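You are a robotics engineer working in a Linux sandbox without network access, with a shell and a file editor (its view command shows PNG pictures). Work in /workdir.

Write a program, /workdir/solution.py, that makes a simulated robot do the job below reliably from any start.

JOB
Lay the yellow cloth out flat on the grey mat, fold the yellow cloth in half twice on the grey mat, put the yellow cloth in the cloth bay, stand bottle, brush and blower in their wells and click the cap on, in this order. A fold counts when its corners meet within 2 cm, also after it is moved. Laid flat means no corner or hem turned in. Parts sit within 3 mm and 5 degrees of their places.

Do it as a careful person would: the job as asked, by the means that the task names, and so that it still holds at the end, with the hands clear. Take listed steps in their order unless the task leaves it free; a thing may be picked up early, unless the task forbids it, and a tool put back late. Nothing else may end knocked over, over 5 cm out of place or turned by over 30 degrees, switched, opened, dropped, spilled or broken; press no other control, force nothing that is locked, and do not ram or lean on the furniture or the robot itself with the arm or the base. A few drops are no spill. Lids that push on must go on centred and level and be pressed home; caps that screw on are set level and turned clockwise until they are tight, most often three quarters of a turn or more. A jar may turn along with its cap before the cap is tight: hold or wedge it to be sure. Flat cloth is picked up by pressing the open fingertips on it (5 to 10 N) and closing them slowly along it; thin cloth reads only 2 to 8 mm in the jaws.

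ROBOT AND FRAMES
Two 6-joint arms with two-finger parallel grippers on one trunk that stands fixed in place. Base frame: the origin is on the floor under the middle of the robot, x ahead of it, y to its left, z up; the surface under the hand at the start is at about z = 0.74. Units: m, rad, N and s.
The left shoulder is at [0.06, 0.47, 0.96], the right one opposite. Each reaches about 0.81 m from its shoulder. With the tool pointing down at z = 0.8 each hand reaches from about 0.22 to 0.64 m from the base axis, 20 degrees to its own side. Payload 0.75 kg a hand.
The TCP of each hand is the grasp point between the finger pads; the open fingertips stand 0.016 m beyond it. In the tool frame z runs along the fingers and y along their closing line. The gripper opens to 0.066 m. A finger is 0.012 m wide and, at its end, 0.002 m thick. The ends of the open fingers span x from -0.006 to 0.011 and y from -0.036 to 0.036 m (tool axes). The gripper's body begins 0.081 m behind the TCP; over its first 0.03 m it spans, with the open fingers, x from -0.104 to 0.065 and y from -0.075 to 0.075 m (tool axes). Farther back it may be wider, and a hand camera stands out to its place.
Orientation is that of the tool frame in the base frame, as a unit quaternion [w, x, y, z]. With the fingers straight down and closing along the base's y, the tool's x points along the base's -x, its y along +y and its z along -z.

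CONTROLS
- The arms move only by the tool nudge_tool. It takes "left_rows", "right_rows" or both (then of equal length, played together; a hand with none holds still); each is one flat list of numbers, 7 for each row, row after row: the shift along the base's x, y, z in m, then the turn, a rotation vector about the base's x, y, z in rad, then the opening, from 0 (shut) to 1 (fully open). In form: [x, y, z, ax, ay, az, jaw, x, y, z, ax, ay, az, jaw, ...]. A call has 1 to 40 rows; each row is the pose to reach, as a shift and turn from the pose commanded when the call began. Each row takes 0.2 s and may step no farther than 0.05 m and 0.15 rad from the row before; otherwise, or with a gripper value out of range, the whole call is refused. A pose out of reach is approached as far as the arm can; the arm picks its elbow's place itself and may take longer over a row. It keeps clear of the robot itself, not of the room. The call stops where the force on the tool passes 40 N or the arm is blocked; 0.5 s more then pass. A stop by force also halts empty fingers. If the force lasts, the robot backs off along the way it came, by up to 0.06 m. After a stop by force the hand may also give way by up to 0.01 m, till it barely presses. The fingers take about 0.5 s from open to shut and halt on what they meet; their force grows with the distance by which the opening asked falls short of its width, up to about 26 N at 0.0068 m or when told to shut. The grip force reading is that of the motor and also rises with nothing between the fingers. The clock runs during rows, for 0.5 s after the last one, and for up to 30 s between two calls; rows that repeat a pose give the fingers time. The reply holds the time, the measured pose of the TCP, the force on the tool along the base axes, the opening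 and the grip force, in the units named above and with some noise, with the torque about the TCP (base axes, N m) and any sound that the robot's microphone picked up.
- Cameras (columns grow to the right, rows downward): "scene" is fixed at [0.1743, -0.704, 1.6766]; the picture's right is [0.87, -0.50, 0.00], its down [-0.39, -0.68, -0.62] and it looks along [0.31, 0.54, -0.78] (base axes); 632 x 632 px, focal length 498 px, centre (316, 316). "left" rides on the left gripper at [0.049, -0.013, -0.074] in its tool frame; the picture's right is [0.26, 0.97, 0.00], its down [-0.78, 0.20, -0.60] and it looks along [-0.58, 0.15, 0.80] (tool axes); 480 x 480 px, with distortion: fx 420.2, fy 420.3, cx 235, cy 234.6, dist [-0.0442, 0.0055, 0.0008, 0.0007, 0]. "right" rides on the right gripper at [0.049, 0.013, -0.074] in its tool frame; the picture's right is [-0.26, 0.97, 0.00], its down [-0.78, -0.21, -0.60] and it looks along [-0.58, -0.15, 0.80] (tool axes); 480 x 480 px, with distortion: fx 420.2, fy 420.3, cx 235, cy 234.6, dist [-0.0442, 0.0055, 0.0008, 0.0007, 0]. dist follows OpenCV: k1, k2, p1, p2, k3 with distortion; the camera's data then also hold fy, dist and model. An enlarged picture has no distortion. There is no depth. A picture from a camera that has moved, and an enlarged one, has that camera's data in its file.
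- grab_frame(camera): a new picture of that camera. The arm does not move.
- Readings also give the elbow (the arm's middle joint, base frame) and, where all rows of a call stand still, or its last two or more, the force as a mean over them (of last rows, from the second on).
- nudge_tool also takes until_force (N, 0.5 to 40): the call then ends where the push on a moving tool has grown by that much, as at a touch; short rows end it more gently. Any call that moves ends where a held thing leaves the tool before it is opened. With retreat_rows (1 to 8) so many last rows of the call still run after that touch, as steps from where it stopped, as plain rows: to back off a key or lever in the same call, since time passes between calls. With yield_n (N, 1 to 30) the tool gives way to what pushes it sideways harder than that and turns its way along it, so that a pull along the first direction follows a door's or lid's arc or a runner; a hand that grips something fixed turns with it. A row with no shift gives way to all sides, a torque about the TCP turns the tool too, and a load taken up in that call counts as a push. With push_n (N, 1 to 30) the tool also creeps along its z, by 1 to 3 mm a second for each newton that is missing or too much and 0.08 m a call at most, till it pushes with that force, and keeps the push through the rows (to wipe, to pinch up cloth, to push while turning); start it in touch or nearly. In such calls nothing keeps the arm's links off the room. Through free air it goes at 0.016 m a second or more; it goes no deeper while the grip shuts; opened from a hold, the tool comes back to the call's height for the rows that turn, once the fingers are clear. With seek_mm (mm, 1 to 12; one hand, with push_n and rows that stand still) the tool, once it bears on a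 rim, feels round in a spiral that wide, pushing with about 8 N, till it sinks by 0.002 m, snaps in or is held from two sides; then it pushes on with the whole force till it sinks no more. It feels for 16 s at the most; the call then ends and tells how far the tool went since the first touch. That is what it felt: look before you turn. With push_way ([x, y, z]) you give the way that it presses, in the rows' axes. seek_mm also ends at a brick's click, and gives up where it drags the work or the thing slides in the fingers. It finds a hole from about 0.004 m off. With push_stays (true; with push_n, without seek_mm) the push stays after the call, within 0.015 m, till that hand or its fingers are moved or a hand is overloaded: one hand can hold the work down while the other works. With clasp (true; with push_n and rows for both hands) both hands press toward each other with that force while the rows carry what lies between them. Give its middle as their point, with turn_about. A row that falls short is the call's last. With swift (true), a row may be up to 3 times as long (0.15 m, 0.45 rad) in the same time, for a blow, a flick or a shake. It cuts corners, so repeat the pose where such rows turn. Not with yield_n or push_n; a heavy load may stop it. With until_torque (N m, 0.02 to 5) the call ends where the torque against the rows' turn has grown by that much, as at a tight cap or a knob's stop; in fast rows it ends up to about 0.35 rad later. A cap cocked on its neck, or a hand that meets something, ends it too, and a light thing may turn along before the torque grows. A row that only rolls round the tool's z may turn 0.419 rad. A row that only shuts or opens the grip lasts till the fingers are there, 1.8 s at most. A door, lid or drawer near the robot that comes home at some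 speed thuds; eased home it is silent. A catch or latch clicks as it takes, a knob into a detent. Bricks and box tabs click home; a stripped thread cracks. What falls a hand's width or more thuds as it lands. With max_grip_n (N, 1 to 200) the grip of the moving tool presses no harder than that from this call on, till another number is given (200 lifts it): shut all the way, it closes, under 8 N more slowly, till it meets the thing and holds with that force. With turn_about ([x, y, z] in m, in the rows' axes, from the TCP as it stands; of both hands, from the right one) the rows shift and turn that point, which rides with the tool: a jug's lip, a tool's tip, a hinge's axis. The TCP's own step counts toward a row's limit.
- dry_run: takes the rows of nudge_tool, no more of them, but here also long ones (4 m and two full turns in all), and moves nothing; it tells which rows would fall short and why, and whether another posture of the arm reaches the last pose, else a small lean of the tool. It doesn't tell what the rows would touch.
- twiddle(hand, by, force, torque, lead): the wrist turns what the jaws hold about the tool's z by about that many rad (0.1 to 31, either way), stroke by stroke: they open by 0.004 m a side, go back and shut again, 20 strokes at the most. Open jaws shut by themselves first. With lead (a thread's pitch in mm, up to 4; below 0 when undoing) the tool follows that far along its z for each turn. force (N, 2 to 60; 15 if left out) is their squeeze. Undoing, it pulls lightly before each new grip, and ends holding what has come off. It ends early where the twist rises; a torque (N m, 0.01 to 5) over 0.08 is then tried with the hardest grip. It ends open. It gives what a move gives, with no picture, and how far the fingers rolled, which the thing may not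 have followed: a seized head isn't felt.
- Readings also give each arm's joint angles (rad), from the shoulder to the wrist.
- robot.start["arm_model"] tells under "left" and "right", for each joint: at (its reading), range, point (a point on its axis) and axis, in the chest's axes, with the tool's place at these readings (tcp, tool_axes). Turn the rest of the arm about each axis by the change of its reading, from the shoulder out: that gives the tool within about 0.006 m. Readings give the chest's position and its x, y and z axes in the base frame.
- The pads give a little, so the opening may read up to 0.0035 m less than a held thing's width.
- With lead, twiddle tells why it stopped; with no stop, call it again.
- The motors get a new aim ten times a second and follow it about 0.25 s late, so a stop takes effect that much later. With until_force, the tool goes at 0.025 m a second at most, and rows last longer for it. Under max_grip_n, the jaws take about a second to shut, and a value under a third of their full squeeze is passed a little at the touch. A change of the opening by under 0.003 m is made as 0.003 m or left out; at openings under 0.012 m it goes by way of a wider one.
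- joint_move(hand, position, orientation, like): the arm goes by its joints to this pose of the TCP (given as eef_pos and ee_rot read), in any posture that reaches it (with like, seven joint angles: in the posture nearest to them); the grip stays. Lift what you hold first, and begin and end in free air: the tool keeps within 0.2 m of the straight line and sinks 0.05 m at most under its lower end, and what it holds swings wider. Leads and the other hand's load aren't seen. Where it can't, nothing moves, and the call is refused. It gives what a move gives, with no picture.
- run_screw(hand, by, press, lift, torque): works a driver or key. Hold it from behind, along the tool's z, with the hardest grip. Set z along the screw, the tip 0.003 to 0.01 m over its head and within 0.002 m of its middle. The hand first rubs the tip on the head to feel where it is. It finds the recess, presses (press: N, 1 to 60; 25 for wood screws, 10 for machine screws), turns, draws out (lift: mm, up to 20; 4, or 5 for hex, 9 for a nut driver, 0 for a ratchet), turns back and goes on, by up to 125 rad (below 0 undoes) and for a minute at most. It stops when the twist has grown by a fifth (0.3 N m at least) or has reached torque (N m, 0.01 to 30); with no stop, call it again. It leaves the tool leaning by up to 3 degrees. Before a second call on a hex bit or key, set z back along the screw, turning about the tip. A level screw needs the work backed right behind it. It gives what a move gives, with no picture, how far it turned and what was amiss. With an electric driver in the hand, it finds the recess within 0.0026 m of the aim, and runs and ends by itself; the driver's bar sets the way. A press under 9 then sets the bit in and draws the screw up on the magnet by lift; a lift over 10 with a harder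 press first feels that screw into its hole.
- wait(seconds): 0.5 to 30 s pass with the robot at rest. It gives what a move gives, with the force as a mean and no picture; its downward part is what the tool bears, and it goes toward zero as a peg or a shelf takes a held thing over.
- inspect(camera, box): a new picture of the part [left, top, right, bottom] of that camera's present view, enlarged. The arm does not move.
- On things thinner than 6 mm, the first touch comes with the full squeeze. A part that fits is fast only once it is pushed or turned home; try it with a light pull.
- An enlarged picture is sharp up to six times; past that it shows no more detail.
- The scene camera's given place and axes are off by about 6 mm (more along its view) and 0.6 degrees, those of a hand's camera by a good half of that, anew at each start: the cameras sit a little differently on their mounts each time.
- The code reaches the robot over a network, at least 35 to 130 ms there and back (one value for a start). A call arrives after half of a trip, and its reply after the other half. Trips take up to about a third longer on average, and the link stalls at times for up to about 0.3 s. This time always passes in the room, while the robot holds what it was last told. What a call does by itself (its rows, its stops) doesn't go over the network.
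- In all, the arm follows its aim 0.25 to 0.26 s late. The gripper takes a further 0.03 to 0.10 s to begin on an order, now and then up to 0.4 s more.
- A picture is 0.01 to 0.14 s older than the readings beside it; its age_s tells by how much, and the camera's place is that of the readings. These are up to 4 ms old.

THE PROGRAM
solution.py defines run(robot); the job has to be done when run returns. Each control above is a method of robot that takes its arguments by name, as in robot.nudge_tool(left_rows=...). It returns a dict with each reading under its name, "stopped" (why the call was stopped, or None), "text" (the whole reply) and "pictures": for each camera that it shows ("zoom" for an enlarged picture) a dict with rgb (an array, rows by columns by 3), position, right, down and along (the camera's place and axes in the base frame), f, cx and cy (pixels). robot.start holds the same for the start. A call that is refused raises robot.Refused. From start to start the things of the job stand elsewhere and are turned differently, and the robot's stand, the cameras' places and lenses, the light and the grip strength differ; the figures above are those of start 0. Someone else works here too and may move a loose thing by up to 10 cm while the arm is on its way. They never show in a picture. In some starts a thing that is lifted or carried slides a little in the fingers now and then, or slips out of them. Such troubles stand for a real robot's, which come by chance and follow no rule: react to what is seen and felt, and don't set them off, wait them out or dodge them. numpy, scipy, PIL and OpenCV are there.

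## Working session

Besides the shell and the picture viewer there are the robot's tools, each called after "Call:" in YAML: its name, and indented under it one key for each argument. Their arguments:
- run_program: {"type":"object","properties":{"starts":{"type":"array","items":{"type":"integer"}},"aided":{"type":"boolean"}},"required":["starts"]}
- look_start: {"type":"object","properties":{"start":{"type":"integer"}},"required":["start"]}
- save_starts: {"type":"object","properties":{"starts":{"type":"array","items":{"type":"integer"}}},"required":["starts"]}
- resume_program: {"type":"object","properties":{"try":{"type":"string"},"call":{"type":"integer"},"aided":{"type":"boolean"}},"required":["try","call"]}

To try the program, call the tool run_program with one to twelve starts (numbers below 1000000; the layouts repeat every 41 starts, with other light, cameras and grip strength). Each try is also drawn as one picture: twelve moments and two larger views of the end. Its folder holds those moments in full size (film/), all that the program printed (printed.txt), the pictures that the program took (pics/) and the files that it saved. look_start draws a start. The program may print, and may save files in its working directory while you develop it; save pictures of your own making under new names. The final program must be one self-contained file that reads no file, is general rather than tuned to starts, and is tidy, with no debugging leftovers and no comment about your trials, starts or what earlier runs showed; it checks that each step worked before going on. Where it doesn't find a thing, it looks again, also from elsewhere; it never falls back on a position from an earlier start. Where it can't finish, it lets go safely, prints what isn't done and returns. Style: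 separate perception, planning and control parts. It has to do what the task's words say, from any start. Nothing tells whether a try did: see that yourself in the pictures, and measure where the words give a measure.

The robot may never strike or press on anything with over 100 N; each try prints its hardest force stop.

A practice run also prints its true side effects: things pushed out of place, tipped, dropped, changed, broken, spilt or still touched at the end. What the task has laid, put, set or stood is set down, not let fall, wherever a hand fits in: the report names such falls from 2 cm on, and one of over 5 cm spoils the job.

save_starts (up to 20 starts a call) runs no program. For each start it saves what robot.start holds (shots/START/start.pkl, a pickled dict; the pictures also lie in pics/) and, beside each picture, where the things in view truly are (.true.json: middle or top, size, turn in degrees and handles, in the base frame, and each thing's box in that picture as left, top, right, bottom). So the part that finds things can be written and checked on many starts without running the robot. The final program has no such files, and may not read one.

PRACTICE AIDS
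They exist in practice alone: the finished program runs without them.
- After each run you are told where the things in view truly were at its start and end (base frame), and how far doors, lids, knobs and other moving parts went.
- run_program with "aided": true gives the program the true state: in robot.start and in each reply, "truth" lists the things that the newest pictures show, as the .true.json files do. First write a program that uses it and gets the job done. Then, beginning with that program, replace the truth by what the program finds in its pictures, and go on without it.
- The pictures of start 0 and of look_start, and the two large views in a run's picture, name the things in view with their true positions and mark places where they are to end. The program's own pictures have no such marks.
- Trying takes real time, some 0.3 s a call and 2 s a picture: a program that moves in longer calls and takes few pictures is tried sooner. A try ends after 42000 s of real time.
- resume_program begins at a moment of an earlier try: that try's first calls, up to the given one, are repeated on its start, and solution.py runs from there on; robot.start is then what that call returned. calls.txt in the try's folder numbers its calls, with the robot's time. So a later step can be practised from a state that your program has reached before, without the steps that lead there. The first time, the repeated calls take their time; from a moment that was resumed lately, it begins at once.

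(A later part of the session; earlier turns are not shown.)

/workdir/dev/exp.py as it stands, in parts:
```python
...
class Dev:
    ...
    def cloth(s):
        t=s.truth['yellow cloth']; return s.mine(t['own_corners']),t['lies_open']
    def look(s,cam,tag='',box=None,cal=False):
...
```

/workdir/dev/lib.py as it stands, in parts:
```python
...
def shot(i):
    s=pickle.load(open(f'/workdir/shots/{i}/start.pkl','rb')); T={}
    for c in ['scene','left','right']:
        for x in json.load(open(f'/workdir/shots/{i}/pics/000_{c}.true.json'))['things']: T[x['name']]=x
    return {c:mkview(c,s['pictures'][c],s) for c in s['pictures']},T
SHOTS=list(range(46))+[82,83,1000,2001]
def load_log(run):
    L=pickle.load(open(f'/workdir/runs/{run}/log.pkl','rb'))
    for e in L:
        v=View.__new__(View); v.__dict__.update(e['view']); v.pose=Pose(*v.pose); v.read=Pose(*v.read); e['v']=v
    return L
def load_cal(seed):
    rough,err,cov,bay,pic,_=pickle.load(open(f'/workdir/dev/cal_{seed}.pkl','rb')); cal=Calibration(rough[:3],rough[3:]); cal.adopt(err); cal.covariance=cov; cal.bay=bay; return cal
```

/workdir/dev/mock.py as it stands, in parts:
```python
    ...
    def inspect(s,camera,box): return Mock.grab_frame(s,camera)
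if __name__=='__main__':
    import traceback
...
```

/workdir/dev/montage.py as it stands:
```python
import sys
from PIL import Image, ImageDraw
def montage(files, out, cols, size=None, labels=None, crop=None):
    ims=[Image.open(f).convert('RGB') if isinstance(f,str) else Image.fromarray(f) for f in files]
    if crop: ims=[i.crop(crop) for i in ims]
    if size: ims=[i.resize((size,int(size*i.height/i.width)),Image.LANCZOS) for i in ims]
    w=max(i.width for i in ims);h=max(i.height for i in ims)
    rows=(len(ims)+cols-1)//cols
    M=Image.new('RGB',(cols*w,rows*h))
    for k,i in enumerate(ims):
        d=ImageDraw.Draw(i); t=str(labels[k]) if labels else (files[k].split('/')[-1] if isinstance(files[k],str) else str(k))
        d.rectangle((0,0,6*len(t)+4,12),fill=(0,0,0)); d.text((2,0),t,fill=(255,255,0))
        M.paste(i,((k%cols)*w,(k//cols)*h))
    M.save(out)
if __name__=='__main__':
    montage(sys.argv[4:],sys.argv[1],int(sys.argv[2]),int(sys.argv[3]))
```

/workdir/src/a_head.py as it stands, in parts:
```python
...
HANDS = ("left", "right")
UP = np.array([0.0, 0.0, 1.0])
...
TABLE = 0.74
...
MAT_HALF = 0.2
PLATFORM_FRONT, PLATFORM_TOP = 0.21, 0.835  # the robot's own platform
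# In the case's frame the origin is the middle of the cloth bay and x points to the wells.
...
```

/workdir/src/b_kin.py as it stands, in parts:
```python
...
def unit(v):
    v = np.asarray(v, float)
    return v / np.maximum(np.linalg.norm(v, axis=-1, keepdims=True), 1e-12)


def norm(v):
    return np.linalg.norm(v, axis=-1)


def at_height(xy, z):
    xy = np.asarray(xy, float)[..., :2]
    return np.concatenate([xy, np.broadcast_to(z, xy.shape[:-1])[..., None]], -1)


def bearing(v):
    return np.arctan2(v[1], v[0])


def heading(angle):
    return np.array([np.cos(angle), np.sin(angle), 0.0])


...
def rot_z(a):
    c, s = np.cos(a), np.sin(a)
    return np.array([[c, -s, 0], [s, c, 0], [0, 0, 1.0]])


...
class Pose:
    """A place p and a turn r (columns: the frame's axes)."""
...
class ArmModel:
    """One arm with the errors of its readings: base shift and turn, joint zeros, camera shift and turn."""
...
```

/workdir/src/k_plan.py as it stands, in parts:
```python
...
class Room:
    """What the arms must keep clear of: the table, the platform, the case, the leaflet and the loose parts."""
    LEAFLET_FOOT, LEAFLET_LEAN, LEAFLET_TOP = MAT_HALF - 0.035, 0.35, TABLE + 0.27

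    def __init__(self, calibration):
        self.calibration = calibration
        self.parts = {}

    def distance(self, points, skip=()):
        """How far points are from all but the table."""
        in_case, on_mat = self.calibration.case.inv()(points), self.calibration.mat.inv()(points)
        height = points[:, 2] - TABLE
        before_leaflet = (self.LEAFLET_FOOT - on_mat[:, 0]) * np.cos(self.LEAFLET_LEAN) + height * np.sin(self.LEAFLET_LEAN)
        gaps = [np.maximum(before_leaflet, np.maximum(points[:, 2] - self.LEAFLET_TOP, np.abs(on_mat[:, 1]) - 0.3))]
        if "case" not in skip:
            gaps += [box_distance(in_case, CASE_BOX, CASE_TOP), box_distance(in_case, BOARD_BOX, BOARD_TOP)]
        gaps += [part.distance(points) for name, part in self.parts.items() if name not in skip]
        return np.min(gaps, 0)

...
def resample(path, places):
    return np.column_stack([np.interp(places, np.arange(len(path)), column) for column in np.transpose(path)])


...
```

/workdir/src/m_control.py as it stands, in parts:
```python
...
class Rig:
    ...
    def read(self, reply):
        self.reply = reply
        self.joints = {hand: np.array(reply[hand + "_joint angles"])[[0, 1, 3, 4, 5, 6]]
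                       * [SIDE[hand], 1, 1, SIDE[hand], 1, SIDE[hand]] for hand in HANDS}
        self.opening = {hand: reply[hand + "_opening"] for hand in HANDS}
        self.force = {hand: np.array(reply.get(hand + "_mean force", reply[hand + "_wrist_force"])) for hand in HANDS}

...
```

View /workdir/dev/m1.png

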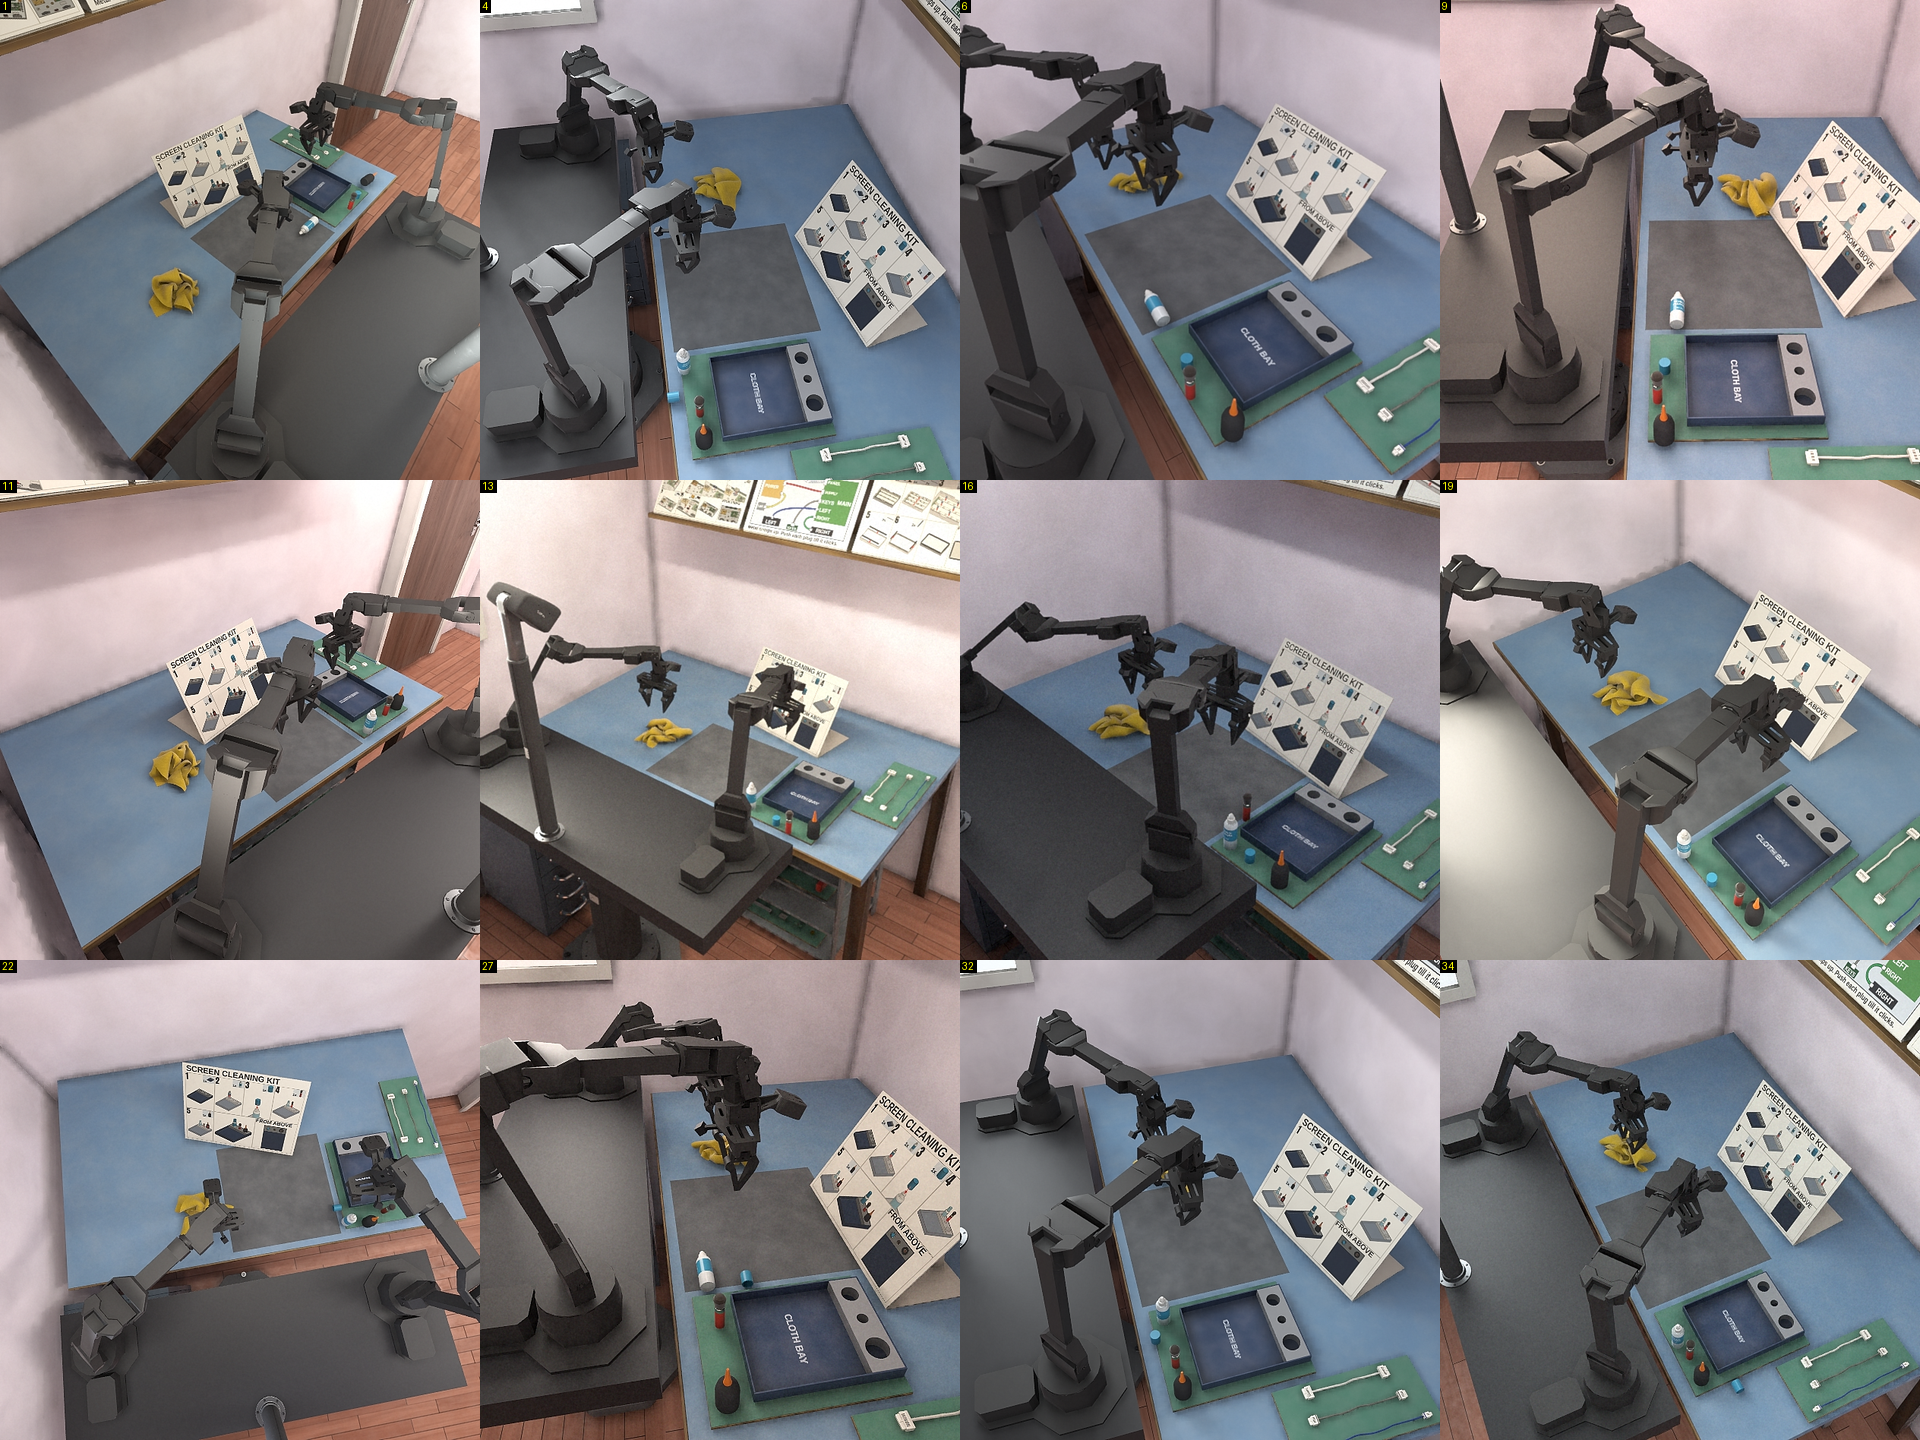

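```bash
cd /workdir; df -h . | tail -1; du -sh runs; ls runs/017_start2/pics | head -5; cat > src/d_cloth.py <<'EOF'
# ======================================================================================================
# Perception: the leaflet and the cloth
# ======================================================================================================
def ground_grid(corner, shape, cell, z):
    return at_height(np.asarray(corner) + cell * np.stack(np.indices(shape), -1), z)


def top_view(view, ground, arms):
    """The colours that a picture has at these points, and where it shows them unhidden by the robot."""
    pixels = view.project(ground)
    clear = view.shows(ground, 2) & (sample(robot_mask(view, arms).astype(np.float32), pixels) < 0.01)
    return sample(view.colours(), pixels), clear


def find_leaflet(views, calibration):
    """The frame at the middle of the leaflet's foot, with x into the leaflet; None if it is not seen."""
    cell, corner, shape = 0.005, np.array([-0.05, -0.6]), (120, 240)
    ground = calibration.mat(ground_grid(corner, shape, cell, TABLE))
    white, seen = np.zeros(shape, np.float32), np.zeros(shape, np.float32)
    for view in views:
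        colours, clear = top_view(view, ground, calibration.arm)
        table = table_colour(colours[clear])
        if table is not None:
            red, blue, light = (colours - table).transpose(2, 0, 1)
            white += clear & (red > 0.1) & (blue < -0.1) & (blue > -0.6) & (light > 0.05)
            seen += clear
    white /= np.maximum(seen, 1)
    local = ground_grid(-cell * np.array([20, 52]), (41, 105), cell, 0.0)
    best = (0.25, None)
    for yaw in np.radians(np.arange(-24, 25, 1.0)):
        x, y = (local @ rot_z(yaw))[..., :2].transpose(2, 0, 1)
        pattern = np.where((x > -0.02) & (x < 0.015) & (np.abs(y) < LEAFLET_HALF + 0.03), -1.0, 0.0)
        pattern[(x > 0) & (x < 0.015) & (np.abs(y) < LEAFLET_HALF)] = 1
        scores = cv2.matchTemplate(white, pattern.astype(np.float32), cv2.TM_CCORR) / (pattern > 0).sum()
        if scores.max() > best[0]:
            index = np.array(np.unravel_index(scores.argmax(), scores.shape))
            best = (scores.max(), calibration.mat @ Pose(at_height(corner + cell * (index + [20, 52]), 0.0), rot_z(yaw)))
    return best[1]


class Tip:
    """A point where the cloth's outline turns sharply; `angles` are taken over 12, 30 and 70 mm of the outline."""

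    def __init__(self, index, point, out, angles):
        self.index, self.point, self.out, self.angles = index, point, out, angles
        near, middle, far = np.degrees(angles)
        self.square = near < 125 and abs(middle - 90) < 22 and far > 65
        sharp = np.clip((150 - near) / 60, 0.1, 1)
        self.score = sharp * np.clip((135 - middle) / 35, 0.05, 1) * np.clip((150 - far) / 50, 0.2, 1)


class Outline:
    """The cloth's outline on a level plane: what is yellow in every picture that shows it."""
    CELL, CORNER, SHAPE = 0.002, np.array([0.17, -0.75]), (360, 720)

    def __init__(self, views, calibration, z=TABLE + 0.002):
        ground = ground_grid(self.CORNER, self.SHAPE, self.CELL, z)
        on_table = calibration.mat.inv()(ground)[..., 0] > -MAT_HALF - 0.018
        seen, cloth, vivid = np.zeros(self.SHAPE, bool), on_table, np.zeros(self.SHAPE, bool)
        for view in views:
            colours, clear = top_view(view, ground, calibration.arm)
            red, blue = colours[..., 0], colours[..., 1]
            yellow = (blue < -0.36) & (red > -0.08) & (red < 0.45)
            seen, cloth, vivid = seen | clear, cloth & (yellow | ~clear), vivid | (clear & yellow & (blue < -0.7))
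        labels, count = ndimage.label(ndimage.binary_closing(cloth & seen))
        sizes = ndimage.sum(vivid, labels, np.arange(1, count + 1))
        self.found = count > 0 and sizes.max() > 25
        if not self.found:
            return
        self.mask = ndimage.binary_fill_holes(labels == sizes.argmax() + 1)
        self.area = self.mask.sum() * self.CELL ** 2
        self.centre = ground[self.mask].mean(0)
        contours = cv2.findContours(self.mask.astype(np.uint8), cv2.RETR_EXTERNAL, cv2.CHAIN_APPROX_NONE)[0]
        cells = max(contours, key=len)[:, 0, ::-1]
        rim = ndimage.gaussian_filter1d(cells.astype(float), 0.8, axis=0, mode="wrap")
        lengths = np.r_[0, np.cumsum(norm(np.diff(np.vstack([rim, rim[:1]]), axis=0)))]
        rim = resample(np.vstack([rim, rim[:1]]), np.interp(np.arange(0, lengths[-1], 1.0), lengths, np.arange(len(lengths))))
        self.known = ~ndimage.binary_dilation(~seen, iterations=3)[tuple(np.round(rim).astype(int).T)]
        rim = at_height(rim, 0.0)
        self.normals = unit(np.cross(np.roll(rim, -2, 0) - np.roll(rim, 2, 0), UP))
        self.points = at_height(self.CORNER + self.CELL * (rim + 0.5 * self.normals)[:, :2], TABLE)
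        self.tips = self.find_tips()

    def inner_angles(self, reach):
        steps = int(round(reach / self.CELL))
        back, on = (unit(np.roll(self.points, s, 0) - self.points) for s in (steps, -steps))
        return np.arctan2(np.cross(on, back)[:, 2], (on * back).sum(1)) % (2 * np.pi), back, on

    def find_tips(self):
        near, middle, far = (self.inner_angles(reach) for reach in (0.012, 0.03, 0.07))
        turn = near[0] + 0.5 * middle[0]
        clear = ndimage.minimum_filter1d(self.known, 7, mode="wrap")
        peaks = (turn == ndimage.minimum_filter1d(turn, 17, mode="wrap")) & (near[0] < 2.55) & (middle[0] < 2.6) & clear
        return [Tip(k, self.points[k], -unit(middle[1][k] + middle[2][k]), [near[0][k], middle[0][k], far[0][k]])
                for k in np.flatnonzero(peaks)]

    def gaps(self):
        """The middle of each stretch of the outline that no picture showed, the longest first."""
        labels, count = ndimage.label(~self.known)
        stretches = sorted((self.points[labels == k + 1] for k in range(count)), key=len, reverse=True)
        return [stretch.mean(0) for stretch in stretches if len(stretch) > 4]

    def between(self, a, b):
        """The outline from tip a to tip b, counter-clockwise."""
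        return np.roll(self.points, -a.index, 0)[:(b.index - a.index) % len(self.points) + 1]


class Sheet:
    """Four straight edges fitted to an outline. Corners: near right, far right, far left, near left."""

    def __init__(self, outline):
        points = outline.points[outline.known]
        box = at_height(cv2.boxPoints(cv2.minAreaRect(points[:, :2].astype(np.float32))), TABLE)
        corners = box[np.argsort([bearing(corner - box.mean(0)) for corner in box])]
        for _ in range(3):
            starts, ways = corners, unit(np.roll(corners, -1, 0) - corners)
            offsets = np.einsum("nkj,kj->nk", points[:, None] - starts, np.cross(ways, UP))
            owner, lines = np.abs(offsets).argmin(1), []
            for k in range(4):
                side = points[owner == k] if (owner == k).sum() > 5 else np.roll(corners, -k, 0)[:2]
                vx, vy, x, y = cv2.fitLine((side[:, :2] * 1000).astype(np.float32), cv2.DIST_HUBER, 1.5, 0.01, 0.001)[:, 0]
                lines.append(np.cross([x / 1000, y / 1000, 1], [vx, vy, 0]))
            meetings = np.cross(np.roll(lines, 1, 0), lines)
            if np.abs(meetings[:, 2]).min() > 0.5:
                corners = at_height(meetings[:, :2] / meetings[:, 2:], TABLE)
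        self.corners, self.centre = corners, corners.mean(0)
        self.sides = norm(np.roll(corners, -1, 0) - corners)  # right, far, left, near
        self.across = unit(corners[2] + corners[3] - corners[0] - corners[1])
        self.ahead = np.cross(self.across, UP)
        self.ragged = np.abs(offsets).min(1).max()  # the outline's largest departure from the edges
        self.blunt = np.array([norm(points - corner).min() for corner in corners])  # what each corner lacks
EOF
python - <<'EOF'
import re
p='/workdir/src/a_head.py'; s=open(p).read()
s=s.replace("PLATFORM_FRONT, PLATFORM_TOP","CLOTH_SIDE = 0.315\nLEAFLET_HALF, LEAFLET_LEAN, LEAFLET_TOP = 0.21, 0.35, TABLE + 0.27\nPLATFORM_FRONT, PLATFORM_TOP",1)
open(p,'w').write(s)
p='/workdir/src/k_plan.py'; s=open(p).read()
old=s[s.index("    LEAFLET_FOOT, LEAFLET_LEAN"):s.index('        if "case" not in skip')]
new='''
    def __init__(self, calibration):
        self.calibration = calibration
        self.parts = {}
        self.leaflet, self.leaflet_half = calibration.mat @ Pose([MAT_HALF - 0.075, 0, 0], np.eye(3)), 0.36

    def distance(self, points, skip=()):
        """How far points are from all but the table."""
        in_case, (x, y, z) = self.calibration.case.inv()(points), self.leaflet.inv()(points).T
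        before = (z - TABLE) * np.sin(LEAFLET_LEAN) - x * np.cos(LEAFLET_LEAN)
        gaps = [np.maximum(before, np.maximum(z - LEAFLET_TOP, np.abs(y) - self.leaflet_half))]
'''
s=s.replace(old,new); open(p,'w').write(s)
EOF
cd dev; cat > t_cloth.py <<'EOF'
from lib import *
import time
def draw_outline(o,C=None,half=.27,sheet=None):
    im=np.full((540,540,3),60,np.uint8); k=270/half
    f=lambda p:tuple(np.round([270-(p[1]-o.centre[1])*k,270-(p[0]-o.centre[0])*k]).astype(int))
    cv2.fillPoly(im,[np.array([f(p) for p in o.points])],(170,150,50))
    for p,kn in zip(o.points,o.known): cv2.circle(im,f(p),1,(255,255,255) if kn else (255,0,255),-1)
    for t in o.tips:
        cv2.line(im,f(t.point),f(t.point+.02*t.out),(0,255,0) if t.square else (0,200,255),2); cv2.putText(im,'%.2f %s'%(t.score,'/'.join('%d'%a for a in np.degrees(t.angles))),f(t.point+.028*t.out+[0,.04,0]),0,.42,(255,255,255),1)
    if C is not None:
        for i,c in enumerate(C): cv2.circle(im,f(c),5,(255,0,0),2)
    if sheet is not None: cv2.polylines(im,[np.array([f(p) for p in sheet.corners])],True,(0,255,255),1)
    return im
if __name__=='__main__':
  I=[];N=[]
  for run,tags in [('008_start20',['heap']),('009_start9',['heap']),('010_start16',['heap','dragged']),('010_start24',['heap','dragged']),('010_start2',['heap','dragged']),('010_start3',['heap','dragged','flat']),('010_start38',['heap','dragged','flat']),('010_start7',['heap','dragged','flat']),('011_start2',['flat']),('013_start2',['flat']),('017_start2',['fold1'])]:
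    cal=load_cal(run.split('start')[1]); L=load_log(run)
    for tag in tags:
        E=[e for e in L if e['tag']==tag and e['v'].camera!='scene']; t=time.time()
        o=Outline([e['v'] for e in E],cal); C=cal.case(np.array(E[0]['truth']['yellow cloth']['own_corners'])-np.r_[cal.bay,0]); sh=None
        if o.area>.04: sh=Sheet(o); print(run,tag,round(o.area/.315**2,2),sh.sides,sh.ragged,sh.blunt,round(time.time()-t,2))
        I.append(draw_outline(o,C,sheet=sh)); N.append(run+tag)
  montage(I,'m1.png',5,400,N)
EOF
python t_cloth.py; python - <<'EOF'
from lib import *
for i in SHOTS[:41]:
    V,T=shot(i)
    if 'leaflet' not in T: continue
    cal=Calibration(*find_fixtures(list(V.values()),{h:ArmModel(h,np.zeros(18)) for h in HANDS})); cal.add(V['scene'])
    for h in HANDS: cal.add_fingers(V[h]); cal.add(V[h])
    P=find_leaflet(V.values(),cal); l=T['leaflet']; y=np.radians(l['yaw']+90)
    f=cal.case(np.array(l['centre'])-.0965*heading(y)-np.r_[T['cloth bay']['top'][:2],0])
    print(i,None if P is None else ((P.inv()(f)[:2]*1000).round(),round(np.degrees(bearing(P.r[:,0])-y),1)))
EOF
```

```text
/dev/vda        252G  2.3G   79G   3% /
594M	runs
086_left.json
086_left.png
087_scene.json
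087_scene.png
095_left.json
010_start3 flat 0.63 [0.3168 0.2342 0.2219 0.2355] 0.015281690940263033 [0.0024 0.0162 0.0025 0.0136] 0.23
010_start7 flat 0.69 [0.2771 0.2367 0.2607 0.2658] 0.016259454292844533 [0.0117 0.0052 0.0048 0.0098] 0.22
011_start2 flat 0.75 [0.2517 0.3164 0.255  0.2825] 0.01579864210048681 [0.0226 0.0081 0.0067 0.0437] 0.21
013_start2 flat 0.98 [0.3151 0.3189 0.311  0.3106] 0.007252402147117046 [0.0357 0.0111 0.0039 0.0013] 0.22
017_start2 fold1 0.51 [0.1665 0.3362 0.148  0.3181] 0.016512642530122162 [0.0079 0.0223 0.0034 0.0023] 0.24
1 (array([-4., -2.]), np.float64(0.3))
5 (array([-3., -1.]), np.float64(-0.6))
9 (array([-2., -5.]), np.float64(0.3))
11 (array([-6.,  1.]), np.float64(-0.5))
13 (array([-6.,  1.]), np.float64(-1.0))
15 (array([-7., -2.]), np.float64(-1.2))
16 (array([-6.,  4.]), np.float64(0.9))
21 (array([11.,  2.]), np.float64(3.4))
25 (array([-2.,  3.]), np.float64(-0.8))
27 (array([-5.,  8.]), np.float64(0.2))
31 (array([-1., 11.]), np.float64(0.8))
```

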